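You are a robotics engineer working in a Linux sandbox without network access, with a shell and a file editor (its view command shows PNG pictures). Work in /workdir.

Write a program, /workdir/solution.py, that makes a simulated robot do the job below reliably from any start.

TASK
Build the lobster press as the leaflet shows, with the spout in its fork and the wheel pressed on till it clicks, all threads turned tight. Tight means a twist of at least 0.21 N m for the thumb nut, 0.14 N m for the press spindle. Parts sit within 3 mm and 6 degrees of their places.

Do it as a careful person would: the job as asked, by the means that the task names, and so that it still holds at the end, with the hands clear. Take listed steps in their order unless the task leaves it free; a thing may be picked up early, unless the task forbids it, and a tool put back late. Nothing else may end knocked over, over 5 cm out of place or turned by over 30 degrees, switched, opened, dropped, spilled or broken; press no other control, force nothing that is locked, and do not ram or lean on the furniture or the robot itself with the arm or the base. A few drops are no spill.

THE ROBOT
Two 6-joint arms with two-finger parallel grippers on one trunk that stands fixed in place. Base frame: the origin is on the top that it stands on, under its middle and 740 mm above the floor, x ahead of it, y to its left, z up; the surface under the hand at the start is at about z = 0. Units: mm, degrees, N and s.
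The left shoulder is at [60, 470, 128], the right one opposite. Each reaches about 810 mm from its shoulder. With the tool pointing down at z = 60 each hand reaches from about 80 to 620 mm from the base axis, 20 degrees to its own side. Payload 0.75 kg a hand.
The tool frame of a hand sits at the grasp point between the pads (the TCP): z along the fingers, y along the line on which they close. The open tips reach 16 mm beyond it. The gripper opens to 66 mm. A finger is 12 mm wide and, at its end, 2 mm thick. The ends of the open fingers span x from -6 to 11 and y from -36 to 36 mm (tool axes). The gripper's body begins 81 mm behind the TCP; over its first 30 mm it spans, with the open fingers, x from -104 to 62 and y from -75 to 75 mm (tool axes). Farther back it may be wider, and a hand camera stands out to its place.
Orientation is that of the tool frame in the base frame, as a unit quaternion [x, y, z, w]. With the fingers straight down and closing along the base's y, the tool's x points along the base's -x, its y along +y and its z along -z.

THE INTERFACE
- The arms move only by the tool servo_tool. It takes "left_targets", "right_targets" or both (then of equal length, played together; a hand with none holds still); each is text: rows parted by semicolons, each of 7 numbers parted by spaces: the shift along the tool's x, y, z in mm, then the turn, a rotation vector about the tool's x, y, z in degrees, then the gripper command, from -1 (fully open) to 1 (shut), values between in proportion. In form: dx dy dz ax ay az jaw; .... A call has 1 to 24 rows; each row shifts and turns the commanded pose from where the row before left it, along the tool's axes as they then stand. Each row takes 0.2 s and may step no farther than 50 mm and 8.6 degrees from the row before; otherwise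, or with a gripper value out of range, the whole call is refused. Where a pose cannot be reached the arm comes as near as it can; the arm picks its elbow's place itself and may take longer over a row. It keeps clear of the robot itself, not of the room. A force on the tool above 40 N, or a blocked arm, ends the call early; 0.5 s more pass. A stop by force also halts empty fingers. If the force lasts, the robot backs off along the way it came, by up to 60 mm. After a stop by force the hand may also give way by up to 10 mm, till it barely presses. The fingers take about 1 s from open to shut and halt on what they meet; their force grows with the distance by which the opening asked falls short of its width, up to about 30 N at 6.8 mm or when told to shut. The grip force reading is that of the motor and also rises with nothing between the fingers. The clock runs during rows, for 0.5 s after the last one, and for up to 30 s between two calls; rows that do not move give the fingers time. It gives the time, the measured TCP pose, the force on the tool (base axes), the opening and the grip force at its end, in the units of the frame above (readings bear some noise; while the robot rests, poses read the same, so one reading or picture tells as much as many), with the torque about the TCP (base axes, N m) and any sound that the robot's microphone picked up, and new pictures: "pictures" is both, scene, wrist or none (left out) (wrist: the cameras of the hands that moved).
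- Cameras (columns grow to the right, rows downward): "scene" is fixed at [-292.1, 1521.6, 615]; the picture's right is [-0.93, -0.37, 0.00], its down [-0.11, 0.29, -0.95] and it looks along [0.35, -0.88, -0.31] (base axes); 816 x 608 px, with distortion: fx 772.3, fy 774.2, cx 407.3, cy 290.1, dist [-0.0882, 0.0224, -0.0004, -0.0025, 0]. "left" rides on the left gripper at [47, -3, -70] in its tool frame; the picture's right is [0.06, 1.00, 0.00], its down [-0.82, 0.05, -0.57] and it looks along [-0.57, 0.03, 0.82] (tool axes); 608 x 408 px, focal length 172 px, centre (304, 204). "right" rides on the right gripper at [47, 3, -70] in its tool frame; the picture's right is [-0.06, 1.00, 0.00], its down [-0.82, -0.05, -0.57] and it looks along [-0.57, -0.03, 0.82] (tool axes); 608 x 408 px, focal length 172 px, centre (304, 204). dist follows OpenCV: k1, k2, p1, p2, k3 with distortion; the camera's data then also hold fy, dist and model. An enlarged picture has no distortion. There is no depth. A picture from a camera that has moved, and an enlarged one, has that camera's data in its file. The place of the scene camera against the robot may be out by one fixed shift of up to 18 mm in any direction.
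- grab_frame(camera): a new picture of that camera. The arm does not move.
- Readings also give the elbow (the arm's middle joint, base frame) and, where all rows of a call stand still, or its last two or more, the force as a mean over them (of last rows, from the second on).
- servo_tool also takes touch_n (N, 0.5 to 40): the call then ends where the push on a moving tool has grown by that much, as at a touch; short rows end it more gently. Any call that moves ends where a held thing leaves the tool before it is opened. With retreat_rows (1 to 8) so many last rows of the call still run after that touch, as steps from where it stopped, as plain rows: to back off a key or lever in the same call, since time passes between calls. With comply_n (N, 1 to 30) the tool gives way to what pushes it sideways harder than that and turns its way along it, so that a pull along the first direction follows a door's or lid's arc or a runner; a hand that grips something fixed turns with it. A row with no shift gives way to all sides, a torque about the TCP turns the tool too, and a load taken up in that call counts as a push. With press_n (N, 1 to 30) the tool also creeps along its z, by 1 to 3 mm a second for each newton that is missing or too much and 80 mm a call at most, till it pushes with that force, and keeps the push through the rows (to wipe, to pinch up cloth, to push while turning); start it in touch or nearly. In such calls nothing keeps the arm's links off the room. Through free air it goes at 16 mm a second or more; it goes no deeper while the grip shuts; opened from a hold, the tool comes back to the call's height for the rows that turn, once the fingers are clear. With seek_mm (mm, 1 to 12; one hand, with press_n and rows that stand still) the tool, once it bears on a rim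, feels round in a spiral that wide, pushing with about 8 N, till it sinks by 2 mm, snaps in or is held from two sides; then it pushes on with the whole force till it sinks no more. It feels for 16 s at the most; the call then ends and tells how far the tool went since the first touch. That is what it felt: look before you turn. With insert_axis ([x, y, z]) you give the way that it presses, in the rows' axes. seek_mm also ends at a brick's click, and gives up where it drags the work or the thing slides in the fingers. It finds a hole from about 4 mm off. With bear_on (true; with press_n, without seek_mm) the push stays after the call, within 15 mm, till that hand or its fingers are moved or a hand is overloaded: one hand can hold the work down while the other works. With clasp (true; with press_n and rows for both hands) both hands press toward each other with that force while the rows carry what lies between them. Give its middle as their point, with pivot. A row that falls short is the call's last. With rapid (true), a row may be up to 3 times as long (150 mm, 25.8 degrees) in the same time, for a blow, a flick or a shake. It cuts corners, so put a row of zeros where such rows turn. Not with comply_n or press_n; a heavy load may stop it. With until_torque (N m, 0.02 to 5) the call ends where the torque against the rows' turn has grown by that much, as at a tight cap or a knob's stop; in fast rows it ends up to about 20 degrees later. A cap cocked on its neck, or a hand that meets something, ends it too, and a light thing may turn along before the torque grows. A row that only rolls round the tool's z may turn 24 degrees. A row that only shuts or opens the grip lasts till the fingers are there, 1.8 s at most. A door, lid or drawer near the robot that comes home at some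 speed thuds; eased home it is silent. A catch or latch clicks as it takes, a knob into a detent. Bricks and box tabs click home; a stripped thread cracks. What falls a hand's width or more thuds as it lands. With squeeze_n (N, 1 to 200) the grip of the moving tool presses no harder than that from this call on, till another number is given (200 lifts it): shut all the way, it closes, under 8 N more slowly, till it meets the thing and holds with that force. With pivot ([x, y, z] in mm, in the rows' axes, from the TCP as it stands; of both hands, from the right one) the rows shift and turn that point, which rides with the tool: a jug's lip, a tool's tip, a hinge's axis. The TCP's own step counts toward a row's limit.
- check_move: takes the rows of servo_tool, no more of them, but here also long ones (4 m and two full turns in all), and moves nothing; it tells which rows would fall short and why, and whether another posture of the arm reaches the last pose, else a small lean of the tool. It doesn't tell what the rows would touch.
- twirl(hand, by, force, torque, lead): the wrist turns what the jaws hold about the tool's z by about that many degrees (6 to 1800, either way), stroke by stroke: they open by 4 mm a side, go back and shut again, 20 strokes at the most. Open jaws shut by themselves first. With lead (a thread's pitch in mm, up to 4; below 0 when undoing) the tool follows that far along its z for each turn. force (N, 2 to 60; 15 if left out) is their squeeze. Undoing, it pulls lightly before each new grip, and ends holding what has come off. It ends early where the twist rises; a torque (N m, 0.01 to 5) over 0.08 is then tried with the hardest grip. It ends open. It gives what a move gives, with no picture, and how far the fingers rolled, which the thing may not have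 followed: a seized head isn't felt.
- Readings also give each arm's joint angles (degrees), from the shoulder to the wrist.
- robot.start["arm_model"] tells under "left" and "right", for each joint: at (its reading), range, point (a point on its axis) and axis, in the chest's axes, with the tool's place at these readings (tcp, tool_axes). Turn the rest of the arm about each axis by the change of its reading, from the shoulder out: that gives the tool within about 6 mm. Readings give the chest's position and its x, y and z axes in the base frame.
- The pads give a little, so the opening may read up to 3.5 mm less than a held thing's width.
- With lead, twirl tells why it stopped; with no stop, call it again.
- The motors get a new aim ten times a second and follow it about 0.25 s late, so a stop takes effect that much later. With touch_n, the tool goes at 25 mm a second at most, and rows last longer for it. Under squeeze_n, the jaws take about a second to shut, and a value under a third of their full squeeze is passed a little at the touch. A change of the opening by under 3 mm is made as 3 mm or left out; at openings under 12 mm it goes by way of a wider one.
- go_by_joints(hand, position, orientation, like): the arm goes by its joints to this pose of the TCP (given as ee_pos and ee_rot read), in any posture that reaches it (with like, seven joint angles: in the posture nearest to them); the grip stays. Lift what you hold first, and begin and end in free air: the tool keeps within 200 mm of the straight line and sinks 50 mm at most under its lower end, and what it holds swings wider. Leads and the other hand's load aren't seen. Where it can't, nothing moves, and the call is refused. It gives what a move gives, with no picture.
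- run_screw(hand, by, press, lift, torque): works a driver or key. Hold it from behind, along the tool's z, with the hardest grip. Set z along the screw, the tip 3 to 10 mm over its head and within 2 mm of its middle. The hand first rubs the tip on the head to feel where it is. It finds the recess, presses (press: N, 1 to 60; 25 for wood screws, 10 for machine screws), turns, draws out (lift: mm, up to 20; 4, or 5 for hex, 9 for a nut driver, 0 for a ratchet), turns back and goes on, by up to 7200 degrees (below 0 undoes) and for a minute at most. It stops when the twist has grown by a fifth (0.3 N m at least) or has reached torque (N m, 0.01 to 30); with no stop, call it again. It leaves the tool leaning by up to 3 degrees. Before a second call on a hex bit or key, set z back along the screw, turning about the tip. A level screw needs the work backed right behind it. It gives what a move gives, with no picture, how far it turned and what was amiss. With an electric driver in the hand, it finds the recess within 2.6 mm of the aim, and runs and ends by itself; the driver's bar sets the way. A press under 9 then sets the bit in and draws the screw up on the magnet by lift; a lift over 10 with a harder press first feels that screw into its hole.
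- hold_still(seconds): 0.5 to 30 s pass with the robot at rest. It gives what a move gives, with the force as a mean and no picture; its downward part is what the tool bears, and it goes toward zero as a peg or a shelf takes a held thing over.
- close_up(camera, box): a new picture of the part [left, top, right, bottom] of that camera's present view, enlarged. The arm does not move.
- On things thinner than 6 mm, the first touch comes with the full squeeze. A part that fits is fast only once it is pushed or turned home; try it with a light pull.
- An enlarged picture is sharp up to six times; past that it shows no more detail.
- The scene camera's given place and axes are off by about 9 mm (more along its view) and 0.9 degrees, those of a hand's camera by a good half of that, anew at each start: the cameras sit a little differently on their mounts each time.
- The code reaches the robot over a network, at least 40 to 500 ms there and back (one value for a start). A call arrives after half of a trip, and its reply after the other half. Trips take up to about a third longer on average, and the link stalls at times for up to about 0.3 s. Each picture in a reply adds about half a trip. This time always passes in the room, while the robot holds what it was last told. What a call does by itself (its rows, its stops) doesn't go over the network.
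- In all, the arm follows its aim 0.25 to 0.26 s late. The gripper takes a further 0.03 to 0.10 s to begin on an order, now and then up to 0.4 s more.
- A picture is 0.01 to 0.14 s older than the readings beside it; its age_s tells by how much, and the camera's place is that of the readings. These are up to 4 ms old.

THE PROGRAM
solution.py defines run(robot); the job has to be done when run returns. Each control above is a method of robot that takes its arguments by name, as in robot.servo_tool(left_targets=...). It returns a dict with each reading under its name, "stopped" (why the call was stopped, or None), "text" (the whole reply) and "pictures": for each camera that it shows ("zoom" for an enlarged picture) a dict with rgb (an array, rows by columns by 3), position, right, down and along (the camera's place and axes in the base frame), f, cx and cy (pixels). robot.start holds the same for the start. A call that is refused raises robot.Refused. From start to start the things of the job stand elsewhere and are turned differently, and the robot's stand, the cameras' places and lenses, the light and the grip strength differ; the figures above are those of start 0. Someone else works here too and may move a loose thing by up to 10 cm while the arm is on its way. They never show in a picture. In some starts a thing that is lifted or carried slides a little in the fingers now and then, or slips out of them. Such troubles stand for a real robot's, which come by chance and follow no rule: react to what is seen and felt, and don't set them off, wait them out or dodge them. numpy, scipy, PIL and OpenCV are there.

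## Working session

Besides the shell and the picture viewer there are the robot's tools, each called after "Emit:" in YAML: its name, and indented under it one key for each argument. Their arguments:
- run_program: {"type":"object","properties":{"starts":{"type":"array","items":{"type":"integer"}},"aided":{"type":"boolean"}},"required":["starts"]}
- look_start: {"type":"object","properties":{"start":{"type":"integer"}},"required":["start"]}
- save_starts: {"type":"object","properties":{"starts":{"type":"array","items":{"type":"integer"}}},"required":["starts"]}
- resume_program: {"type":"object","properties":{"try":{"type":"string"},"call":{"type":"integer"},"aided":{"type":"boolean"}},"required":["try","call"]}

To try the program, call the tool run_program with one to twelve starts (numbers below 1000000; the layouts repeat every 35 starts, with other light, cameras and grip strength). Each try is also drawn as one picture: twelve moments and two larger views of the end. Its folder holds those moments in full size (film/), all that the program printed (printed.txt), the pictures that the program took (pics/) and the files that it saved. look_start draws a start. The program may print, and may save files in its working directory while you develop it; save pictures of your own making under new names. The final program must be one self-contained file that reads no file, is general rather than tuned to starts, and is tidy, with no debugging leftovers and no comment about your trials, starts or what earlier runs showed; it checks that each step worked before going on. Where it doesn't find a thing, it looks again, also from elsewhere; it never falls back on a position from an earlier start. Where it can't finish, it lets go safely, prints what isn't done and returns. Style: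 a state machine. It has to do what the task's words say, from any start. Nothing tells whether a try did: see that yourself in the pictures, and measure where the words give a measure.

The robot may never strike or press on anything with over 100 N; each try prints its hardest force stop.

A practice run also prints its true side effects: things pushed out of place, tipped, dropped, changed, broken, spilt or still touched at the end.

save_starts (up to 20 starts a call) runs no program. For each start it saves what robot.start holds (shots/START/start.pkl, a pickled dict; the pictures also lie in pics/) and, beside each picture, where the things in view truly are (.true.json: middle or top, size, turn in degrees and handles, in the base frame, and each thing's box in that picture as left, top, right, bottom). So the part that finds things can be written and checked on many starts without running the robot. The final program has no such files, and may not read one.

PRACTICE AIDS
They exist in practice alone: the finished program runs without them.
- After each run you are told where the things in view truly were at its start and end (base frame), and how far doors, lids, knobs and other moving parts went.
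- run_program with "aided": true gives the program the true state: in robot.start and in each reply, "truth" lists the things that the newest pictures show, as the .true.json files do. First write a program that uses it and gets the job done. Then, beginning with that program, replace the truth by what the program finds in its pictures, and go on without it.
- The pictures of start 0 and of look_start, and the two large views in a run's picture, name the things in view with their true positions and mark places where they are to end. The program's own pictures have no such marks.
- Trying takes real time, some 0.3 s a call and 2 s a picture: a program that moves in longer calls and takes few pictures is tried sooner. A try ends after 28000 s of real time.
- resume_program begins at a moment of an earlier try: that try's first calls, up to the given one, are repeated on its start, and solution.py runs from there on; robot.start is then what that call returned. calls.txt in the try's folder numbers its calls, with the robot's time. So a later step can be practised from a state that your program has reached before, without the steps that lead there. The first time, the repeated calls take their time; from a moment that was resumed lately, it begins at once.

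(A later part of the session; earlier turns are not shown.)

```bash
cd /workdir/dev; cat a_geom.py b_kin.py c_arm.py
```

```text
import numpy as np
import cv2
from scipy.spatial import ConvexHull
from scipy.spatial.transform import Rotation

cv2.setNumThreads(1)
UP = np.array([0.0, 0.0, 1.0])


# ------------------------------------------------------------------ poses

def turn(v):
    """Rotation matrix of a rotation vector (radians)."""
    return cv2.Rodrigues(np.asarray(v, float))[0]


def turn_of(R):
    """Rotation vector (radians) of a rotation matrix."""
    return Rotation.from_matrix(R).as_rotvec()


def about(axis, degrees):
    return turn(unit(axis) * np.radians(degrees))


def unit(v):
    v = np.asarray(v, float)
    return v / np.maximum(np.linalg.norm(v, axis=-1, keepdims=True), 1e-12)


def pose(p=(0, 0, 0), R=None):
    T = np.eye(4)
    T[:3, 3] = p
    if R is not None:
        T[:3, :3] = R
    return T


def upright(p, yaw=0.0):
    return pose(p, about(UP, yaw))


def inverse(T):
    return pose(-T[:3, :3].T @ T[:3, 3], T[:3, :3].T)


def apply(T, points):
    return np.asarray(points, float) @ T[:3, :3].T + T[:3, 3]


def shifted(T, shift):
    return pose(T[:3, 3] + shift, T[:3, :3])


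def lifted(T, height):
    return pose(UP * height) @ T


def backed(T, distance):
    return T @ pose((0, 0, -distance))


def pivoted(T, point, R):
    return pose(point - R @ point, R) @ T


def nudged(T, d):
    """T shifted by d[:3] and turned about its own origin by d[3:], both in the outer axes."""
    return pose(T[:3, 3] + d[:3], turn(d[3:]) @ T[:3, :3])


def gap(A, B):
    """The nudge that takes pose A to pose B."""
    return np.r_[B[:3, 3] - A[:3, 3], turn_of(B[:3, :3] @ A[:3, :3].T)]


def apart(A, B):
    """How far two poses differ, in mm and in degrees."""
    d = gap(A, B)
    return float(np.linalg.norm(d[:3])), float(np.degrees(np.linalg.norm(d[3:])))


def heading(v):
    return float(np.degrees(np.arctan2(v[1], v[0])))


def level(degrees):
    return np.array([np.cos(np.radians(degrees)), np.sin(np.radians(degrees)), 0.0])


def wrap(degrees):
    return (degrees + 180.0) % 360.0 - 180.0


def angle(a, b):
    return float(np.degrees(np.arccos(np.clip(unit(a) @ unit(b), -1, 1))))


def facing(yaw, lean=0.0):
    """Tool axes with the fingers down, leaning toward yaw, and the camera looking that way."""
    z = level(yaw) * np.sin(np.radians(lean)) - UP * np.cos(np.radians(lean))
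    y = np.cross(UP, level(yaw))
    return np.column_stack([np.cross(y, z), y, z])


# ------------------------------------------------------------------ shapes

class Lathe:
    """A turned body. Its profile runs anticlockwise in (radius, height); a third entry marks a sharp ring."""

    def __init__(self, profile, frame=None, step=4.0, outline=True):
        self.frame = np.eye(4) if frame is None else frame
        self.back = inverse(self.frame)
        rz = np.array([p[:2] for p in profile], float)
        self.a, self.d = rz[:-1], np.diff(rz, axis=0)
        out = unit(self.d[:, ::-1] * [1, -1])
        rings = []
        for i, p in enumerate(profile):
            if len(p) > 2:
                count = int(np.clip(2 * np.pi * p[0] / step + 0.37, 14, 60))
                normal = unit(out[max(i - 1, 0)] + out[min(i, len(out) - 1)])
                rings += [(p[0], p[1], *normal, 2 * np.pi * k / count) for k in range(count)]
        r, z, nr, nz, phi = np.array(rings).reshape(-1, 5).T
        c, s = np.cos(phi), np.sin(phi)
        self.ring = (np.c_[r * c, r * s, z], np.c_[-s, c, 0 * c], np.c_[nr * c, nr * s, nz])
        limbs = []
        for a, d, n in zip(self.a, self.d, out):
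            length = np.linalg.norm(d)
            if outline and n[0] > 0.25 and length > 1.4:
                count = int(np.clip(length / step * 1.5 + 0.63, 1, 30))
                limbs += [(*(a + d * (k + 0.5) / count), *n, side) for k in range(count) for side in (-1, 1)]
        self.limbs = np.array(limbs).reshape(-1, 5).T

    def edges(self, eye):
        """Edge points as seen from the eye: place, normal of the plane of sight, outward normal."""
        e = apply(self.back, eye)
        r, z, nr, nz, side = self.limbs
        cosine = (nr * r + nz * (z - e[2])) / (nr * max(np.hypot(e[0], e[1]), 1e-6))
        phi = np.arctan2(e[1], e[0]) + side * np.arccos(np.clip(cosine, -1, 1))
        c, s = np.cos(phi), np.sin(phi)
        normal = np.c_[nr * c, nr * s, nz]
        points, tangents, outward = self.ring
        sight = np.vstack([unit(np.cross(points - e, tangents)), normal])
        outward = np.vstack([outward, normal * np.where(np.abs(cosine) < 1, 1, -1)[:, None]])
        R = self.frame[:3, :3]
        return apply(self.frame, np.vstack([points, np.c_[r * c, r * s, z]])), sight @ R.T, outward @ R.T

    def hides(self, points, eye):
        """Which points this body hides from the eye."""
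        p, e = apply(self.back, points), apply(self.back, eye)
        v = e - p
        tall = np.abs(self.d[:, 1]) > 1e-9
        hidden = np.zeros(len(p), bool)
        with np.errstate(all="ignore"):
            a, d = self.a[~tall], self.d[~tall]
            t = (a[:, 1] - p[:, 2:]) / v[:, 2:]
            s = (np.hypot(p[:, :1] + t * v[:, :1], p[:, 1:2] + t * v[:, 1:2]) - a[:, 0]) / d[:, 0]
            hidden |= ((t > 0) & (t < 1) & (s >= 0) & (s <= 1)).any(1)
            a, d = self.a[tall], self.d[tall]
            slope = d[:, 0] / d[:, 1]
            r0, r1 = a[:, 0] + slope * (p[:, 2:] - a[:, 1]), slope * v[:, 2:]
            A = (v[:, :2] ** 2).sum(1)[:, None] - r1 * r1
            B = (v[:, :2] * p[:, :2]).sum(1)[:, None] - r0 * r1
            root = np.sqrt(B * B - A * ((p[:, :2] ** 2).sum(1)[:, None] - r0 * r0))
            for t in ((-B - root) / A, (-B + root) / A):
                s = (p[:, 2:] + t * v[:, 2:] - a[:, 1]) / d[:, 1]
                hidden |= ((t > 0) & (t < 1) & (s >= 0) & (s <= 1)).any(1)
        return hidden


class Block:
    """A convex body given by its corners, grown by `rounding`. `keep` picks the edges that show well."""

    def __init__(self, corners, frame=None, step=4.0, keep=None, margin=1.0, rounding=0.0):
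        self.points = apply(np.eye(4) if frame is None else frame, corners)
        self.rounding = rounding
        hull = ConvexHull(self.points)
        planes = hull.equations
        found = {}
        for i, (face, neighbours) in enumerate(zip(hull.simplices, hull.neighbors)):
            for k, j in enumerate(neighbours):
                if j > i and planes[i, :3] @ planes[j, :3] < 0.97:
                    found[tuple(sorted(np.delete(face, k)))] = np.r_[planes[i, :3], planes[j, :3]]
        rows = []
        for (i, j), faces in sorted(found.items()):
            a, b = self.points[i], self.points[j]
            length, along = np.linalg.norm(b - a) - 2 * margin, unit(b - a)
            count = int(np.clip(length / step + 0.63, 0, 40)) if keep is None or keep(along) else 0
            rows += [np.r_[a + along * (margin + length * (k + 0.5) / count), along, faces] for k in range(count)]
        self.creases = np.hsplit(np.array(rows).reshape(-1, 12), 4)
        planes = np.unique(planes.round(6), axis=0)
        self.normals, self.offsets = planes[:, :3], planes[:, 3] - 0.4 * rounding

    def edges(self, eye):
        points, tangents, one, other = self.creases
        sight, outward = unit(np.cross(points - eye, tangents)), unit(one + other)
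        if self.rounding:
            rim = (one * (points - eye)).sum(1) * (other * (points - eye)).sum(1) < 0
            sight = sight * np.sign((sight * outward).sum(1))[:, None]
            points = points + np.where(rim[:, None], self.rounding * sight, -outward)
        return points, sight, outward

    def hides(self, points, eye):
        start = points @ self.normals.T + self.offsets
        rate = (eye @ self.normals.T + self.offsets) - start
        rate = np.where(np.abs(rate) < 1e-9, 1e-9, rate)
        t = -start / rate
        return np.where(rate < 0, t, 0).max(1).clip(0) < np.where(rate > 0, t, 1).min(1).clip(None, 1)


class Torus(Lathe):
    def __init__(self, radius, tube, height):
        ring = np.linspace(0, 2 * np.pi, 13)
        super().__init__(list(zip(radius + tube * np.cos(ring), height + tube * np.sin(ring))), outline=False)
        phi = np.repeat(np.arange(48) * np.pi / 24, 2)
        self.tube, self.side = tube, np.tile([1, -1], 48)[:, None]
        self.core = np.c_[radius * np.cos(phi), radius * np.sin(phi), np.full(96, height)]
        self.tangents = np.c_[-np.sin(phi), np.cos(phi), np.zeros(96)]

    def edges(self, eye):
        normals = unit(np.cross(self.core - eye, self.tangents)) * self.side
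        return self.core + self.tube * normals, normals, normals


class Dome(Lathe):
    """The upper half of an ellipsoid that stands at a height."""

    def __init__(self, radius, rise, height):
        arc = np.linspace(0, np.pi / 2, 10)
        super().__init__(list(zip(0.98 * radius * np.cos(arc), height + 0.98 * rise * np.sin(arc))), outline=False)
        self.axes, self.centre = np.array([radius, radius, rise]), height * UP

    def edges(self, eye):
        e = (eye - self.centre) / self.axes
        u = unit(np.cross(e, UP) + 1e-9)
        phi = np.arange(36)[:, None] * np.pi / 18
        rim = e / (e @ e) + np.sqrt(max(1 - 1 / (e @ e), 0)) * (np.cos(phi) * u + np.sin(phi) * np.cross(unit(e), u))
        normals = unit(rim / self.axes)
        return self.centre + rim * self.axes, normals, normals


class Wire:
    """Bare edges that hide nothing; each has its two ends, its outward normal and its number of points."""

    def __init__(self, lines):
        rows = [np.r_[a + (b - a) * (k + 0.5) / count, unit(b - a), out]
                for a, b, out, count in lines for k in range(count)]
        self.points, self.tangents, self.outward = np.hsplit(np.array(rows), 3)

    def edges(self, eye):
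        return self.points, unit(np.cross(self.points - eye, self.tangents)), self.outward

    def hides(self, points, eye):
        return np.zeros(len(points), bool)


def box(x, y, z):
    return [(a, b, c) for a in x for b in y for c in z]


def around(point, x, y, z=0.0):
    """The corners of a box with these half sizes."""
    return point + np.array(box((-x, x), (-y, y), (-z, z)))


class Model:
    """A thing made of several bodies, in its own frame, and a ball (centre and radius) that holds it."""

    def __init__(self, *shapes, ball=(np.zeros(3), np.inf)):
        self.shapes, self.ball = shapes, ball

    def all_edges(self, eye):
        parts = [s.edges(eye) for s in self.shapes]
        return tuple(np.vstack([p[k] for p in parts]) for k in range(3))

    def hides(self, points, eye):
        hidden = np.zeros(len(points), bool)
        near = np.linalg.norm(np.cross(unit(points - eye), self.ball[0] - eye), axis=1) < self.ball[1]
        for s in self.shapes:
            doubtful = near & ~hidden
            if doubtful.any():
                hidden[doubtful] = s.hides(points[doubtful], eye)
        return hidden


# ------------------------------------------------------------------ pictures

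class View:
    """A picture with the pose of its camera (x right, y down, z along the view)."""

    def __init__(self, picture, camera):
        self.rgb = np.asarray(picture["rgb"])
        self.f, self.centre = float(picture["f"]), np.array([picture["cx"], picture["cy"]], float) - 0.5
        self.size = np.array(self.rgb.shape[1::-1])
        self.camera = camera
        self.screens, self.explained = [], np.zeros(self.rgb.shape[:2], bool)
        self.tone = cv2.GaussianBlur(np.log(self.rgb.astype(np.float32) + 25.0), (0, 0), 0.8)

    @property
    def eye(self):
        return self.camera[:3, 3]

    def local(self, points):
        return (np.asarray(points, float) - self.eye) @ self.camera[:3, :3]

    def pixels(self, points):
        c = self.local(points)
        return self.centre + self.f * c[..., :2] / np.maximum(c[..., 2:], 1e-3)

    def inside(self, pixels, margin=0):
        return ((pixels > margin) & (pixels < self.size - 1 - margin)).all(-1)

    def rays(self, pixels):
        d = (np.asarray(pixels, float) - self.centre) / self.f
        return np.concatenate([d, np.ones_like(d[..., :1])], -1) @ self.camera[:3, :3].T

    def on_level(self, pixels, z):
        d = self.rays(pixels)
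        return self.eye + d * ((z - self.eye[2]) / np.minimum(d[..., 2], -1e-3))[..., None]

    def outline(self, model, T, others=(), whole=False):
        """The model's visible edge points: index, place, pixel and normal; `whole` ignores the frame and fingers."""
        eye = apply(inverse(T), self.eye)
        points, sight, outward = model.all_edges(eye)
        world = apply(T, points)
        pixels = self.pixels(world)
        index = np.flatnonzero((whole | self.inside(pixels, 3)) & (self.local(world)[:, 2] > 10))
        lifted = points[index] + 0.25 * outward[index]
        shown = ~model.hides(lifted, eye)
        index, lifted = index[shown], apply(T, lifted[shown])
        for other, where in () if whole else (*others, *self.screens):
            if other is not model or where is not T:
                back = inverse(where)
                shown = ~other.hides(apply(back, lifted), apply(back, self.eye))
                index, lifted = index[shown], lifted[shown]
        sight = sight[index] * np.where((sight[index] * outward[index]).sum(1) < 0, -1, 1)[:, None]
        normals = unit((sight @ T[:3, :3].T @ self.camera[:3, :3])[:, :2])
        return index, world[index], pixels[index], normals

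    def covered(self, things, shrink=4):
        """A mask of the pixels at which these posed models are in the way."""
        u, v = np.meshgrid(*(np.arange(0.5 * shrink, n, shrink) - 0.5 for n in self.size))
        far = self.eye + 1500 * self.rays(np.c_[u.ravel(), v.ravel()])
        mask = np.zeros(len(far), bool)
        for model, T in things:
            mask |= model.hides(apply(inverse(T), far), apply(inverse(T), self.eye))
        mask = cv2.dilate(mask.reshape(u.shape).astype(np.uint8), np.ones((3, 3), np.uint8))
        return cv2.resize(mask, tuple(self.size), interpolation=cv2.INTER_NEAREST) > 0

    def sample(self, image, pixels):
        p = np.ascontiguousarray(pixels, np.float32)
        return cv2.remap(image, p, None, cv2.INTER_LINEAR, borderMode=cv2.BORDER_REPLICATE)

    def contrast(self, pixels, normals, reach):
        """Edge strength along each normal, from -reach to reach pixels."""
        steps = np.arange(-reach - 1, reach + 2)
        line = pixels[:, None] + steps[None, :, None] * normals[:, None]
        side = 1.5 * normals[:, None, ::-1] * [1, -1]
        rows = [self.sample(self.tone, line + k * side) for k in (-1, 0, 1)]
        mean = sum(rows) / 3
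        across = np.linalg.norm(mean[:, 2:] - mean[:, :-2], axis=-1)
        along = np.linalg.norm(rows[2] - rows[0], axis=-1)[:, 1:-1]
        return np.maximum(across - 0.5 * along, 0)


def nearest_edges(strength, spread):
    """For each row of edge strengths: the offset of the likeliest edge, and a weight for it."""
    reach = strength.shape[1] // 2
< truncated lines 369-483 >
...odel, T, shifts, step) for T in poses]
    fits = []
    for k in np.argsort([-s.max() for s in scores])[:keep]:
        T = pose(poses[k][:3, 3] + shifts[scores[k].argmax()], poses[k][:3, :3])
        width = np.clip(step * view.f / max(view.local(T[:3, 3])[2], 30), 3, 12)
        fits.append(refine([view], model, T, prior, others, np.geomspace(width, 1.2, 6)))
    return max(fits, key=lambda fit: fit.share * min(fit.count, 0.6 * max(f.count for f in fits)))
from a_geom import *


# ------------------------------------------------------------------ kinematics

def spun(axis, a):
    """Rotation matrices about one of the three axes, for an array of angles in radians."""
    i, j = (axis + 1) % 3, (axis + 2) % 3
    R = np.zeros(np.shape(a) + (3, 3))
    R[..., axis, axis] = 1
    R[..., i, i] = R[..., j, j] = np.cos(a)
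    R[..., j, i], R[..., i, j] = np.sin(a), -np.sin(a)
    return R


class Linkage:
    """Waist, shoulder, elbow, forearm roll, wrist pitch and roll of one arm; angles in radians."""

    JOINTS = [0, 1, 3, 4, 5, 6]
    WAIST = np.radians(77)

    def __init__(self, model, chest):
        points = np.array(model["point"])[self.JOINTS] + chest
        self.shoulder = points[1]
        mirror = np.sign(model["axis"][0][2])
        self.signs = np.array([mirror, 1, 1, mirror, 1, mirror])
        self.limits = np.sort(np.radians(model["range"])[self.JOINTS] * self.signs[:, None])
        self.limits[0] = np.clip(self.limits[0], -self.WAIST, self.WAIST)
        self.upper, self.fore = np.linalg.norm(points[2] - points[1]), np.linalg.norm(points[4] - points[2])
        self.hand = np.linalg.norm(model["tcp"] + chest - points[4])
        self.first = self.angles(model["at"])
        rise = points[2] - points[1]
        self.bend = np.arctan2(rise @ level(np.degrees(self.first[0])), rise[2]) - self.first[1]

    def angles(self, reading):
        return np.radians(reading)[self.JOINTS] * self.signs

    def chain(self, q):
        """The elbow's place, the wrist's place and the tool's pose."""
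        q = np.moveaxis(np.asarray(q, float), -1, 0)
        waist = spun(2, q[0])
        elbow = self.shoulder + self.upper * (waist @ spun(1, q[1] + self.bend))[..., 2]
        forearm = waist @ spun(1, q[1] + q[2])
        wrist = elbow + self.fore * forearm[..., 2]
        T = np.zeros(q.shape[1:] + (4, 4))
        T[..., :3, :3] = forearm @ spun(2, q[3]) @ spun(1, q[4]) @ spun(2, q[5])
        T[..., :3, 3], T[..., 3, 3] = wrist + self.hand * T[..., :3, 2], 1
        return elbow, wrist, T

    def forward(self, q):
        return self.chain(q)[2]

    def jacobian(self, q):
        T = self.forward(q)
        return np.column_stack([gap(T, other) for other in self.forward(q + 1e-5 * np.eye(6))]) / 1e-5

    def solve(self, T):
        """The joint angles, elbow up, that come nearest to these tool poses."""
        w = T[..., :3, 3] - self.hand * T[..., :3, 2] - self.shoulder
        waist, far = np.arctan2(w[..., 1], w[..., 0]), np.linalg.norm(w, axis=-1)
        fold = np.arccos(np.clip((far ** 2 - self.upper ** 2 - self.fore ** 2) / (2 * self.upper * self.fore), -1, 1))
        upper = np.arccos(w[..., 2] / far) - np.arctan2(self.fore * np.sin(fold), self.upper + self.fore * np.cos(fold))
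        R = np.swapaxes(spun(2, waist) @ spun(1, upper + fold), -1, -2) @ T[..., :3, :3]
        return np.stack([waist, upper - self.bend, fold + self.bend, np.arctan2(R[..., 1, 2], R[..., 0, 2]),
                         np.arccos(np.clip(R[..., 2, 2], -1, 1)), np.arctan2(R[..., 2, 1], -R[..., 2, 0])], -1)

    def strain(self, q):
        """A cost for postures near a joint's end, a straight elbow or a straight wrist; infinite beyond them."""
        room = np.degrees(np.minimum(q - self.limits[:, 0], self.limits[:, 1] - q))
        room[..., 2] = np.minimum(room[..., 2], 2.0 * (np.degrees(q[..., 2] - self.bend) - 8))
        room[..., 3] = np.minimum(room[..., 3], 125 - np.degrees(np.abs(q[..., 3])))
        room[..., 4] = np.minimum(room[..., 4], np.degrees(q[..., 4]) - 8)
        cost = (np.maximum(1 - room / [12, 20, 50, 50, 25, 25], 0) ** 2).sum(-1)
        return np.where(room.min(-1) < 4, np.inf, cost)

    def burden(self, q, weight):
        """A cost for postures from which the shoulder can barely raise the arm and a load (N); infinite beyond."""
        elbow, wrist, tool = self.chain(q)
        out = spun(2, q[..., 0])[..., 0] / 1000
        levers = [((p - self.shoulder) * out).sum(-1) for p in (elbow, wrist, tool[..., :3, 3])]
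        torque = 9.6 * levers[0] + 8.25 * levers[1] + (3.8 + weight) * levers[2]
        return np.where(torque > 11.4, np.inf, np.maximum((torque - 10.5) / 0.5, 0) ** 2)
from b_kin import *


# ------------------------------------------------------------------ the hands

class Trouble(Exception):
    """A step cannot go on as planned."""


def finger_edges(width):
    """The edges of the fingers that the hand's camera sees sharply, in tool axes."""
    lines = []
    for side in (-1, 1):
        ends = [((8.8, -0.07, 16), (-0.75, -0.07, 16), (0, 0, 1), 8),
                ((-0.75, -0.07, 16), (-22.7, 6.06, -43.8), (-1, 0, 0), 30),
                ((8.8, 2, 16), (16, 16.9, -18.8), (1, 0, 0), 20)]
        lines += [(*(np.add([a, b], (0, width / 2, 0)) * (1, side, 1)), out, count) for a, b, out, count in ends]
    return Model(Wire(lines))


def finger_screen(width):
    """What the fingers and their rail hide from the hand's camera, in tool axes."""
    tip = box((-1.4, 9.4), (-0.6, 2.5), (16.6,)) + box((-27,), (6.2, 26), (-54,)) + box((18.5,), (4.5, 22), (-30,))
    root = box((18,), (4.5, 22), (-30,)) + box((31.5,), (6, 27.5), (-48, -60)) + box((-26, 22), (7, 29), (-55, -80))
    blocks = [np.add(corners, (0, width / 2, 0)) * (1, side, 1)
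              for side in (-1, 1) for corners in (tip + box((18,), (7, 26), (-60,)), root)]
    return Model(*(Block(b, step=99) for b in blocks + [box((-30, 30), (-76, 76), (-110, -79))]))


def camera_of(picture):
    axes = np.column_stack([picture["right"], picture["down"], picture["along"]])
    return pose(picture["position"], Rotation.from_matrix(axes).as_matrix())


def between(A, B, step=8.0, degrees=3.0):
    """Poses on the straight way from A to B, without A."""
    d = gap(A, B)
    count = int(max(np.linalg.norm(d[:3]) / step, np.degrees(np.linalg.norm(d[3:])) / degrees)) + 1
    return np.array([nudged(A, d * (k + 1) / count) for k in range(count)])


class Arm:
    """One arm with its gripper and camera. Its poses are true ones: the readings plus the joints' offsets."""

    PLAY = np.radians([0.14, 0.66, 0.44, 0.18, 0.2, 0.24])

    def __init__(self, robot, name):
        self.robot, self.name = robot, name
        self.linkage = Linkage(robot.start["arm_model"][name], np.array(robot.start["chest position"]))
        self.read = self.aim = self.linkage.first
        self.offsets = np.zeros(6)
        self.jaw, self.load, self.clicks = -1.0, None, 0
        self.lens = {key: robot.start["pictures"][name][key] for key in ("f", "cx", "cy")}
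        self.told_mount = inverse(self.linkage.forward(self.read)) @ camera_of(robot.start["pictures"][name])
        self.mount = self.told_mount
        self.note(robot.start)

    @property
    def joints(self):
        return self.read + self.offsets

    @property
    def tool(self):
        return self.linkage.forward(self.joints)

    def note(self, reply):
        name = self.name
        tool = pose(reply[name + "_ee_pos"], Rotation.from_quat(reply[name + "_ee_rot"]).as_matrix())
        q = self.linkage.angles(reply[name + "_joint angles"])
        J = self.linkage.jacobian(q) * np.array([1, 1, 1, 700, 700, 700])[:, None]
        miss = gap(self.linkage.forward(q), tool) * [1, 1, 1, 700, 700, 700]
        self.read = q + np.linalg.solve(J.T @ J + 200.0 ** 2 * np.eye(6), J.T @ miss)
        self.width = reply[name + "_gripper_width"]
        self.torque = np.array(reply[name + "_wrist_torque"])
        sounds = " ".join(line for line in reply["text"].split("\n") if line.startswith("heard"))
        self.clicks += "snap" in sounds or "click" in sounds

    def paced(self, path, speed):
        """Picks joint angles for rows of about `speed` mm, with gentle ends, from a closely spaced path."""
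        path = np.vstack([self.joints, path])
        poses = self.linkage.forward(path)
        steps = np.array([gap(a, b) for a, b in zip(poses, poses[1:])])
        cost = np.maximum(np.linalg.norm(steps[:, :3], axis=1) / speed,
                          np.degrees(np.linalg.norm(steps[:, 3:], axis=1)) / 8.0)
        rows = np.r_[0, np.cumsum(cost + 1e-6)]
        ease = [0.5] if rows[-1] > 1.5 else []
        lengths = np.r_[ease, np.ones(int(np.ceil(rows[-1] - 2 * sum(ease)))), ease]
        at = np.cumsum(lengths) / lengths.sum() * rows[-1]
        return np.column_stack([np.interp(at, rows, joint) for joint in path.T])

    def aims(self, path):
        """Commands that take the joints along the path: each leads its joint by the play that friction leaves."""
        path, lead, aims = path - self.offsets, np.zeros(6), []
        for q, step in zip(path, np.diff(path, axis=0, prepend=[self.read])):
            rate = np.clip(step * len(path) / np.radians(0.1), -1, 1)
            lead = rate + 0.6 * lead * (1 - np.abs(rate))
            aims.append(q + self.PLAY * lead)
        return np.array(aims)

    def play(self, aims, jaws=None, **options):
        """Sends rows through these commanded joint angles; tells whether they were stopped, as options allow."""
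        targets = zip(self.linkage.forward(aims), [self.jaw] * len(aims) if jaws is None else jaws)
        poses, jaws = [self.linkage.forward(self.aim)], []
        for T, jaw in targets:
            way = between(poses[-1], T, 49.5, 8.5)
            poses, jaws = poses + list(way), jaws + [jaw] * len(way)
        for first in range(0, len(jaws), 24):
            rows = []
            for a, b, jaw in zip(poses[first:], poses[first + 1:first + 25], jaws[first:]):
                step = inverse(a) @ b
                rows.append(" ".join(f"{v:.4f}" for v in (*step[:3, 3], *np.degrees(turn_of(step[:3, :3])), jaw)))
            reply = self.robot.servo_tool(**{self.name + "_targets": ";".join(rows)}, **options)
            self.note(reply)
            self.jaw, self.aim = jaws[first + len(rows) - 1], self.linkage.solve(poses[first + len(rows)])
            stop = reply["stopped"] or next((s for s in reply["text"].split("\n") if "out of reach" in s), None)
            if stop:
                self.aim = self.aim_after_stop(poses[first:first + 25], stop)
                if "left the tool" in stop:
                    self.let_go()
                    raise Trouble(f"a part slipped out of the {self.name} hand")
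                if not options:
                    raise Trouble(f"the {self.name} arm did not get through: {stop}")
                return True
        return False

    def let_go(self):
        """Notes that the load has left the hand here."""
        if self.load:
            self.load.thing.T = self.tool @ self.load.T
        self.load = None

    def aim_after_stop(self, poses, reason):
        if "on the row's line" not in reason:
            return self.read
        way = np.vstack([between(a, b, 0.3) for a, b in zip(poses, poses[1:])])
        miss = np.linalg.norm(way[:, :3, 3] - self.linkage.forward(self.read)[:3, 3], axis=1)
        return self.linkage.solve(way[miss.argmin()])

    def follow(self, path, speed=46.0, free=True, **options):
        """Moves along closely spaced joint angles. In free air, what is left over tells where the command lies."""
        aims, expected = self.aims(self.paced(path, speed)), self.read
        for aim in aims:
            expected = np.clip(expected, aim - self.PLAY, aim + self.PLAY)
        stop = self.play(aims, **options)
        if free and not stop:
            far = np.abs(path[-1] - path[0]).max() > 0.1
            self.aim = self.aim + (0.8 if far else 0.55) * np.clip(self.read - expected, -0.02, 0.02)
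        return stop

    def go(self, T, speed=30.0, **options):
        """Moves straight to a pose."""
        return self.follow(self.linkage.solve(between(self.tool, T)), speed, **options)

    def feel(self, T, touch, free=False):
        """Moves slowly toward a pose, on past the joints' own friction, till it is there or something is in the way."""
        for _ in range(12):
            before = self.tool
            if not self.go(T, 15, free=free, touch_n=touch) or np.linalg.norm(gap(before, self.tool)[:3]) < 1:
                break

    def settle(self, T, within=0.7, point=(0, 0, 0), tries=4):
        """Corrects the pose till this point of the tool lies within so many mm of its place, sideways above all."""
        for _ in range(tries):
            miss = apply(T, point) - apply(self.tool, point)
            if np.linalg.norm(miss * [1, 1, 0.4]) < within and np.linalg.norm(gap(self.tool, T)[3:]) < 0.012:
                return
            self.go(T)

    def grip(self, width):
        """Opens or shuts the fingers to a width while the arm stands still."""
        self.play([self.aim], [1 - width / 33.0])

    def press(self, force, rows, **options):
        """Bears on what the hand touches for so many still rows."""
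        self.play([self.aim] * rows, press_n=force, **options)
        self.aim = self.read

    def window(self, points, margin=6.0):
        """The part of the camera's picture that holds these points, in the picture's own proportions."""
        c = apply(inverse(self.tool @ self.mount), points)
        half = np.array([self.lens["cx"], self.lens["cy"]])
        pixels = np.clip(half + self.lens["f"] * c[:, :2] / np.maximum(c[:, 2:], 5), 0, 2 * half)
        low, high = pixels.min(0) - margin, pixels.max(0) + margin
        size = half * np.clip(((high - low) / (2 * half)).max(), 0.2, 1)
        middle = np.clip((low + high) / 2, size, 2 * half - size)
        return [int(round(v)) for v in (*(middle - size), *(middle + size))]

    def look(self, points=None):
        """A new picture from the hand's camera, whole or enlarged on these points."""
        if points is None:
            return self.view(self.robot.grab_frame(camera=self.name)["pictures"][self.name])
        return self.view(self.robot.close_up(camera=self.name, box=self.window(points))["pictures"]["zoom"])

    def view(self, picture):
        read = self.linkage.solve(camera_of(picture) @ inverse(self.told_mount))
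        view = View(picture, None)
        view.arm, view.read, view.fingers = self, read, finger_screen(self.width)
        return self.place(view)

    def place(self, view):
        """Sets where the view's camera and fingers were, by what is now known of the arm."""
        view.tool = self.linkage.forward(view.read + self.offsets)
        view.camera, view.screens = view.tool @ self.mount, [(view.fingers, view.tool)]
        return view
```

```bash
cd /workdir/dev; sed -n 360,489p a_geom.py; cat d_parts.py
```

```text
        mean = sum(rows) / 3
        across = np.linalg.norm(mean[:, 2:] - mean[:, :-2], axis=-1)
        along = np.linalg.norm(rows[2] - rows[0], axis=-1)[:, 1:-1]
        return np.maximum(across - 0.5 * along, 0)


def nearest_edges(strength, spread):
    """For each row of edge strengths: the offset of the likeliest edge, and a weight for it."""
    reach = strength.shape[1] // 2
    before, middle, after = strength[:, :-2], strength[:, 1:-1], strength[:, 2:]
    offsets = np.arange(1 - reach, reach)
    merit = np.where((middle >= before) & (middle > after), middle / (middle + 0.08), 0)
    merit = merit * np.sqrt(middle / (middle.max(1, keepdims=True) + 1e-6))
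    best = (merit * np.exp(-0.5 * (offsets / spread) ** 2)).argmax(1)
    rows = np.arange(len(best))
    a, b, c = before[rows, best], middle[rows, best], after[rows, best]
    fine = np.clip(0.5 * (a - c) / np.minimum(a - 2 * b + c, -1e-6), -0.5, 0.5)
    return offsets[best] + fine, np.where(b > 0.025, merit[rows, best], 0)


def edge_maps(view):
    """How much each pixel looks like an edge, for eight directions of its normal."""
    if not hasattr(view, "maps"):
        gx, gy = (cv2.Sobel(view.tone, cv2.CV_32F, *d, scale=0.25) for d in ((1, 0), (0, 1)))
        xx, xy, yy = ((a * b).sum(2) for a, b in ((gx, gx), (gx, gy), (gy, gy)))
        size = np.maximum(np.sqrt(xx + yy) - 0.02, 0)
        size, twice = size / (size + 0.06), np.arctan2(2 * xy, xx - yy)
        maps = [size * np.maximum(np.cos(twice - k * np.pi / 4), 0) ** 2 for k in range(8)]
        view.clear = ~view.covered(view.screens)
        view.maps = {0: [m * view.clear for m in maps]}
    return view.maps


def spread_maps(view, radius):
    maps = edge_maps(view)
    if radius not in maps:
        disc = cv2.getStructuringElement(cv2.MORPH_ELLIPSE, (2 * radius + 1,) * 2)
        wide = [cv2.GaussianBlur(cv2.dilate(m, disc), (0, 0), 0.3 + 0.5 * radius) for m in maps[0]]
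        clutter = cv2.blur(sum(wide) / 8, (4 * radius + 5,) * 2)
        maps[radius] = np.array([w - 0.8 * clutter for w in wide], np.float16)
    return maps[radius]


def sweep(view, model, T, shifts, step, most=120):
    """How well the model's edges match the picture at each of these shifts of T, about `step` mm apart."""
    _, points, _, normals = view.outline(model, T, whole=True)
    if len(points) < 12:
        return np.zeros(len(shifts))
    every = np.linspace(0, len(points) - 1, min(most, len(points))).astype(int)
    local, normals = view.local(points[every]).astype(np.float32), normals[every]
    radius = int(np.clip(round(0.5 * step * view.f / np.median(local[:, 2])), 1, 6))
    maps = spread_maps(view, radius)
    bins = np.round(np.arctan2(normals[:, 1], normals[:, 0]) * 8 / np.pi).astype(int) % 8
    c = local[None] + (shifts @ view.camera[:3, :3]).astype(np.float32)[:, None]
    p = np.rint(view.centre.astype(np.float32) + np.float32(view.f) * c[..., :2] / np.maximum(c[..., 2:], 1))
    x, y = np.clip(p[..., 0], 0, view.size[0] - 1).astype(int), np.clip(p[..., 1], 0, view.size[1] - 1).astype(int)
    seen = view.inside(p) & view.clear[y, x] & ~view.explained[y, x]
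    return (maps[bins, y, x].astype(np.float32) * seen).sum(1) / np.maximum(seen.sum(1), 0.7 * len(every))


def lattice(reach, step, u=(1, 0, 0), v=(0, 1, 0)):
    """Shifts in a square of the plane of u and v."""
    a = np.arange(-round(reach / step), round(reach / step) + 1) * step
    return (a[:, None, None] * np.array(u, float) + a[None, :, None] * np.array(v, float)).reshape(-1, 3)


class Fit:
    """A fitted pose, the share of the model's edges found at it, and what the edges tell about it."""

    def __init__(self, T, share, count, information, pull):
        self.T, self.share, self.count, self.information, self.pull = T, share, count, information, pull


def belief(shift, tilt, yaw=None, height=None):
    """Information matrix of a pose known to these spreads (mm and degrees)."""
    spreads = [shift, shift, shift if height is None else height,
               *np.radians([tilt, tilt, tilt if yaw is None else yaw])]
    return np.diag(np.array(spreads) ** -2.0)


def measure(view, model, T, others, spread):
    """Edge points, how each one's pixel moves with it, and where and how clearly the picture has its edge."""
    _, points, pixels, normals = view.outline(model, T, others)
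    if len(points) < 4:
        return np.zeros((0, 3)), np.zeros((0, 3)), np.zeros(0), np.zeros(0)
    miss, weight = nearest_edges(view.contrast(pixels, normals, int(2.5 * spread) + 2), spread)
    c = view.local(points)
    slope = np.c_[normals, -(normals * c[:, :2]).sum(1) / c[:, 2]] * (view.f / c[:, 2:])
    return points, slope @ view.camera[:3, :3].T, miss, weight


def lever(points, slope, origin):
    """How the pixels move with a nudge about this origin."""
    return np.c_[slope, np.cross(points - origin, slope)]


def robust_step(J, miss, weight, spread, prior, pull):
    """The step that best explains the misses while outliers lose their weight, and its information."""
    d = np.zeros(J.shape[1])
    for _ in range(6):
        w = weight / (1 + ((miss - J @ d) / (0.6 * spread)) ** 2) ** 2 / (1.0 + 0.25 * spread ** 2)
        information = J.T @ (J * w[:, None])
        d = np.linalg.solve(information + prior, J.T @ (w * miss) + prior @ pull)
    return d, information


def refine(views, model, T, prior, others=(), spreads=(6, 4, 2.5, 1.5, 1.2), expected=None):
    """Pull the model's pose onto the edges in the pictures; spreads are the search widths in pixels."""
    expected = T if expected is None else expected
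    for spread in spreads:
        points, slope, miss, weight = (np.concatenate(a) for a in
                                       zip(*(measure(view, model, T, others, spread) for view in views)))
        if len(miss) < 4:
            return Fit(T, 0.0, 0, np.zeros((6, 6)), np.zeros(6))
        J = lever(points, slope, T[:3, 3])
        d, information = robust_step(J, miss, weight, spread, prior, gap(T, expected))
        T = nudged(T, d)
    share = float(np.mean((np.abs(miss - J @ d) < 1.3) & (weight > 0.15)))
    return Fit(T, share, len(miss), information, prior @ gap(expected, T))


def search(view, model, poses, shifts, step, prior, others=(), keep=3):
    """Tries each pose at each shift, refines the likeliest few and gives the fit that holds best."""
    scores = [sweep(view, model, T, shifts, step) for T in poses]
    fits = []
    for k in np.argsort([-s.max() for s in scores])[:keep]:
        T = pose(poses[k][:3, 3] + shifts[scores[k].argmax()], poses[k][:3, :3])
        width = np.clip(step * view.f / max(view.local(T[:3, 3])[2], 30), 3, 12)
        fits.append(refine([view], model, T, prior, others, np.geomspace(width, 1.2, 6)))
    return max(fits, key=lambda fit: fit.share * min(fit.count, 0.6 * max(f.count for f in fits)))
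from c_arm import *


# ------------------------------------------------------------------ the parts

SHARP = True
PLATE_TOP, ROD_SPAN, ROD_TOP = 22.0, 85.0, 184.0
TRAY_FLOOR = 4.0
BRASS, STEEL = (0.35, 9), (-0.42, 0.3)


class Solid:
    """Something to keep clear of: a box with three half sizes, or with two, a rectangle swept round a circle."""

    def __init__(self, centre, half, R=None, circle=0.0):
        self.frame, self.half, self.circle = pose(centre, R), np.array(half, float), circle
        self.back = inverse(self.frame)

    def distance(self, points):
        p = apply(self.back, points)
        if len(self.half) == 2:
            p = np.stack([np.hypot(p[..., 0], p[..., 1]) - self.circle, p[..., 2]], -1)
        out = np.abs(p) - self.half
        return np.linalg.norm(np.maximum(out, 0), axis=-1) + np.minimum(out.max(-1), 0)

    def skin(self):
        axes = [np.linspace(-h, h, int(h / 10) + 2) for h in self.half]
        if len(axes) == 3:
            return apply(self.frame, box(*axes))
        radius = self.circle + self.half[0]
        ring = [radius * level(a) for a in np.linspace(0, 360, 4 * int(radius / 16 + 2), endpoint=False)]
        return apply(self.frame, [p + z * UP for p in ring for z in axes[1]])


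def drum(radius, low, high, x=0.0, y=0.0):
    return Solid((x, y, (low + high) / 2), (radius, (high - low) / 2))


def tube(inner, outer, low, high, x=0.0, y=0.0):
    return Solid((x, y, (low + high) / 2), ((outer - inner) / 2, (high - low) / 2), circle=(outer + inner) / 2)


def cuboid(x, y, z):
    ranges = np.array([x, y, z], float)
    return Solid(ranges.mean(1), np.abs(ranges[:, 1] - ranges[:, 0]) / 2)


class Kind:
    """A kind of thing: its look, the room it takes (its main body first), its colour's range from blue to red,
    the turn in degrees after which it looks the same (0 if it is round) and its weight in N."""

    def __init__(self, name, shapes, solids, warmth=(-9, 9), period=0, weight=0.0):
        self.name, self.solids, self.warmth, self.period, self.weight = name, solids, warmth, period, weight
        self.skin = np.vstack([s.skin() for s in solids])
        self.corners = np.array(box(*zip(self.skin.min(0), self.skin.max(0))))
        self.middle = self.corners.mean(0)
        self.size = np.linalg.norm(self.skin - self.middle, axis=1).max()
        self.model = Model(*shapes, ball=(self.middle, self.size + 5))

    def rests(self, tilts):
        """Poses at all headings in which the thing lies on the origin, tipped over by these angles."""
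        poses = []
        for tilt in tilts:
            R = about((0, 1, 0), tilt)
            T = pose(-R @ self.middle * [1, 1, 0] - UP * (self.skin @ R[2]).min(), R)
            span = 360 if tilt % 180 else self.period
            count = int(np.radians(span) * self.size / 8) + 1
            poses += [upright((0, 0, 0), span * k / count) @ T for k in range(count)]
        return poses


def gable(frame, length, thickness, shoulder, height, ridge):
    """A lug with a chamfered top."""
    corners = box((-thickness, thickness), (-length, length), (0, shoulder))
    return Block(corners + box((-ridge, ridge), (1.7 - length, length - 1.7), (height,)), frame, step=3)


def base_kind():
    plate = Block(box((-104.6, 104.6), (-60.5, 60.5), (7.9, PLATE_TOP - 4.8)), step=6, margin=2, rounding=4.8)
    lugs = [gable(upright(level(a) * 50.75 + UP * PLATE_TOP, a), 8, 3.8, 6.5, 10, 2) for a in (45, 135, 218, -38)]
    fork = [gable(pose((x, -56, PLATE_TOP)), 6, 2.9, 16.3, 20, 1.3) for x in (-10.5, 10.5)]
    rod = [(3.9, PLATE_TOP, SHARP), (3.9, 171.2, SHARP), (3.9, ROD_TOP - 2), (2.9, ROD_TOP, SHARP), (0, ROD_TOP)]
    ends = (-ROD_SPAN, ROD_SPAN)
    solids = [cuboid((-110, 110), (-66, 66), (0, PLATE_TOP)), tube(47, 56, 0, 32), cuboid((-14, 14), (-62, -50), (0, 42))]
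    return Kind("base", [plate, *lugs, *fork, *(Lathe(rod, pose((x, 0, 0))) for x in ends)],
                solids + [drum(4, 0, ROD_TOP, x) for x in ends], period=360)


def pot_kind():
    body = Lathe([(0, 0), (46, 0, SHARP), (46, 62, SHARP), (43, 62, SHARP), (43, 4), (0, 4)])
    handle = Block(box((-4.4, 4.4), (47.5, 72), (44.5, 57.3)), margin=1, step=2.5, rounding=2)
    spout = Lathe([(5.7, 46), (5.7, 68), (0, 68)], pose((0, 0, 15), about((1, 0, 0), 90)))
    solids = [tube(43, 46, 0, 62), cuboid((-6, 6), (46, 73), (43, 60)), cuboid((-6, 6), (-84, -46), (6, 22))]
    return Kind("pot", [body, handle, spout], solids, BRASS, weight=3.4)


def basket_kind():
    body = Lathe([(0, 0), (41.5, 0, SHARP), (41.5, 84, SHARP), (38.3, 84, SHARP), (38.3, 50), (0, 50)])
    return Kind("basket", [body], [tube(38.3, 41.5, 0, 84), drum(39, 0, 60)], weight=3.3)


def plunger_kind():
    body = Lathe([(0, 0), (37, 0, SHARP), (37, 4, SHARP), (11, 7.6, SHARP), (11, 41), (10.4, 41.6, SHARP), (0, 41.6)])
    return Kind("plunger", [body], [drum(37, 0, 7), drum(11, 0, 42)], STEEL, weight=2.0)


def column_kind():
    foot = [(4.4, 1.6, SHARP), (6, 0, SHARP), (12.5, 0, SHARP), (12.5, 8, SHARP), (8.5, 11), (10.8, 16), (8.7, 21),
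            (9.6, 44)]
    head = [(p[0], 135 - p[1], *p[2:]) for p in foot[::-1]]
    return Kind("column", [Lathe(foot + [(9.9, 67.5)] + head + [foot[0][:2]])], [drum(12.5, 0, 135)], BRASS,
                weight=3.6)


def yoke_kind():
    def boss(x, radius, height, bore, mouth):
        return Lathe([(bore, 1.5), (mouth, 0, SHARP), (radius, 0, SHARP), (radius, height, SHARP),
                      (mouth, height, SHARP), (bore, height - 1.5, SHARP), (bore, 1.5)], pose((x, 0, 0)), step=3)

    ends = (-ROD_SPAN, ROD_SPAN)
    bars = [Block(box((15 * s, 76 * s), (-8.5, 8.5), (0.8, 13.4)), margin=3, keep=lambda a: abs(a[0]) > 0.5)
            for s in (-1, 1)]
    bosses = [boss(0, 19.8, 22, 6.4, 8), *(boss(x, 14, 14, 4.5, 6) for x in ends)]
    solids = [drum(19.8, 0, 22), cuboid(ends, (-8.5, 8.5), (0, 14)), *(drum(14, 0, 14, x) for x in ends)]
    return Kind("yoke", bosses + bars, solids, STEEL, 180, 4.5)


def nut_kind():
    body = Lathe([(0, 0), (13.7, 0, SHARP), (13.7, 15), (13.2, 15), (13.2, 16, SHARP), (11.15, 16, SHARP), (0, 16)],
                 step=2.5)
    return Kind("nut", [body, Dome(11.15, 11.3, 16)], [drum(14, 0, 16), drum(10, 16, 27.5)], BRASS, weight=1.0)


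def spindle_kind():
    shaft = [(0, 0), (3.8, 0), (5, 1.2, SHARP), (5, 34.4), (5.9, 36), (5, 46), (5, 47)]
    collar = [(14.8, 47, SHARP), (14.8, 63), (14.1, 64, SHARP)]
    peg = [(3.9, 64, SHARP), (3.9, 78.5, SHARP), (2.4, 80, SHARP), (0, 80)]
    solids = [drum(15, 47, 64), drum(5, 0, 47), drum(4, 64, 80)]
    return Kind("spindle", [Lathe(shaft + collar + peg, step=2.5)], solids, STEEL, weight=1.5)


def wheel_kind():
    hub = Lathe([(0, 0), (11.8, 0, SHARP), (11.8, 28.5), (11, 29.3, SHARP), (0, 29.3)], step=3)
    spokes = [Lathe([(2.6, 11.8), (2.6, 36)], pose((0, 0, 15), about(UP, a) @ about((0, 1, 0), 90)))
              for a in range(0, 360, 60)]
    return Kind("wheel", [hub, Torus(40, 4, 15), *spokes], [drum(12, 0, 30), drum(46, 11, 19)], BRASS, 60, 2.5)


def tray_kind(name, period, shapes=(), solids=()):
    corners = np.array([(125, 135, 13), (-125, 135, 13), (-125, -135, 13), (125, -135, 13)])
    sides = list(zip(corners, np.roll(corners, -1, 0)))
    rim = Wire([(a + 0.06 * (b - a), b + 0.06 * (a - b), unit(np.cross(b - a, UP)), 25) for a, b in sides])
    walls = [Solid((a + b) / 2 * (0.985, 0.985, 0.55), np.abs(b - a) / 2 + (2.5, 2.5, 7)) for a, b in sides]
    sheets = [Block(around((a + b) / 2 * (0.983, 0.984, 0.48), *(np.abs(b - a) / 2 + (1.8, 1.8, 6.2))), step=999)
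              for a, b in sides]
    return Kind(name, [rim, *sheets, *shapes], [cuboid((-124, 124), (-134, 134), (0, TRAY_FLOOR)), *walls, *solids],
                period=period)


def drainer_kind():
    rests = [((x - 4, x + 4), (-17, 27), (TRAY_FLOOR, 14)) for x in (-50, 50)]
    socket = Lathe([(12.5, TRAY_FLOOR), (12.5, 34, SHARP), (5.5, 34, SHARP), (5.5, 20)], pose((75, 90, 0)))
    pegs = [drum(4, 0, 34, x, 90) for x in (-75, 0)]
    return tray_kind("drainer", 360, [socket, *(Block(box(*r), keep=lambda a: abs(a[1]) > 0.5) for r in rests)],
                     [*(cuboid(*r) for r in rests), tube(6, 12.5, 0, 34, 75, 90), *pegs])


def leaflet_kind():
    board = [(x, y + dy, z) for x in (-210, 210) for y, z in ((-95, 2), (36, 265)) for dy in (0, 1)]
    foot = Block(box((-210, 210), (-90, 96), (0, 2)), keep=lambda a: False)
    slab = Solid((0, -12, 124), (210, 20, 147), about((1, 0, 0), -26.5))
    return Kind("leaflet", [Block(board, step=10), foot], [slab, cuboid((-210, 210), (-10, 96), (0, 130))], period=360)


TRAY, DRAINER, LEAFLET = tray_kind("tray", 180), drainer_kind(), leaflet_kind()
BASE, POT, BASKET, PLUNGER, COLUMN = base_kind(), pot_kind(), basket_kind(), plunger_kind(), column_kind()
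YOKE, NUT, SPINDLE, WHEEL = yoke_kind(), nut_kind(), spindle_kind(), wheel_kind()
STACKED = (POT, BASKET, PLUNGER)
STANDING = (*STACKED, COLUMN, NUT)


class Group:
    """Several things seen as one model in a given frame."""

    def __init__(self, things, frame):
        self.members = [(thing.kind.model, inverse(frame) @ thing.T) for thing in things]

    def all_edges(self, eye):
        parts = []
        for model, T in self.members:
            points, sight, outward = model.all_edges(apply(inverse(T), eye))
            parts.append((apply(T, points), sight @ T[:3, :3].T, outward @ T[:3, :3].T))
        return tuple(np.vstack(column) for column in zip(*parts))

    def hides(self, points, eye):
        hidden = np.zeros(len(points), bool)
        for model, T in self.members:
            hidden[~hidden] = model.hides(apply(inverse(T), points[~hidden]), apply(inverse(T), eye))
        return hidden


class Thing:
    """A thing in the room, at its pose."""

    def __init__(self, kind, T):
        self.kind, self.T = kind, T

    @property
    def middle(self):
        return apply(self.T, self.kind.middle)

    @property
    def skin(self):
        return apply(self.T, self.kind.skin)

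    @property
    def surroundings(self):
        return self.middle + (self.skin - self.middle) * (1.15 + 8 / self.kind.size)

    @property
    def bounds(self):
        corners = apply(self.T, self.kind.corners)
        return corners.min(0), corners.max(0)

    @property
    def tilt(self):
        return angle(self.T[:3, 2], UP)

    @property
    def core(self):
        return apply(self.T, self.kind.solids[0].frame[:3, 3])

    def distance(self, points):
        local = apply(inverse(self.T), points)
        return np.min([solid.distance(local) for solid in self.kind.solids], axis=0)
```

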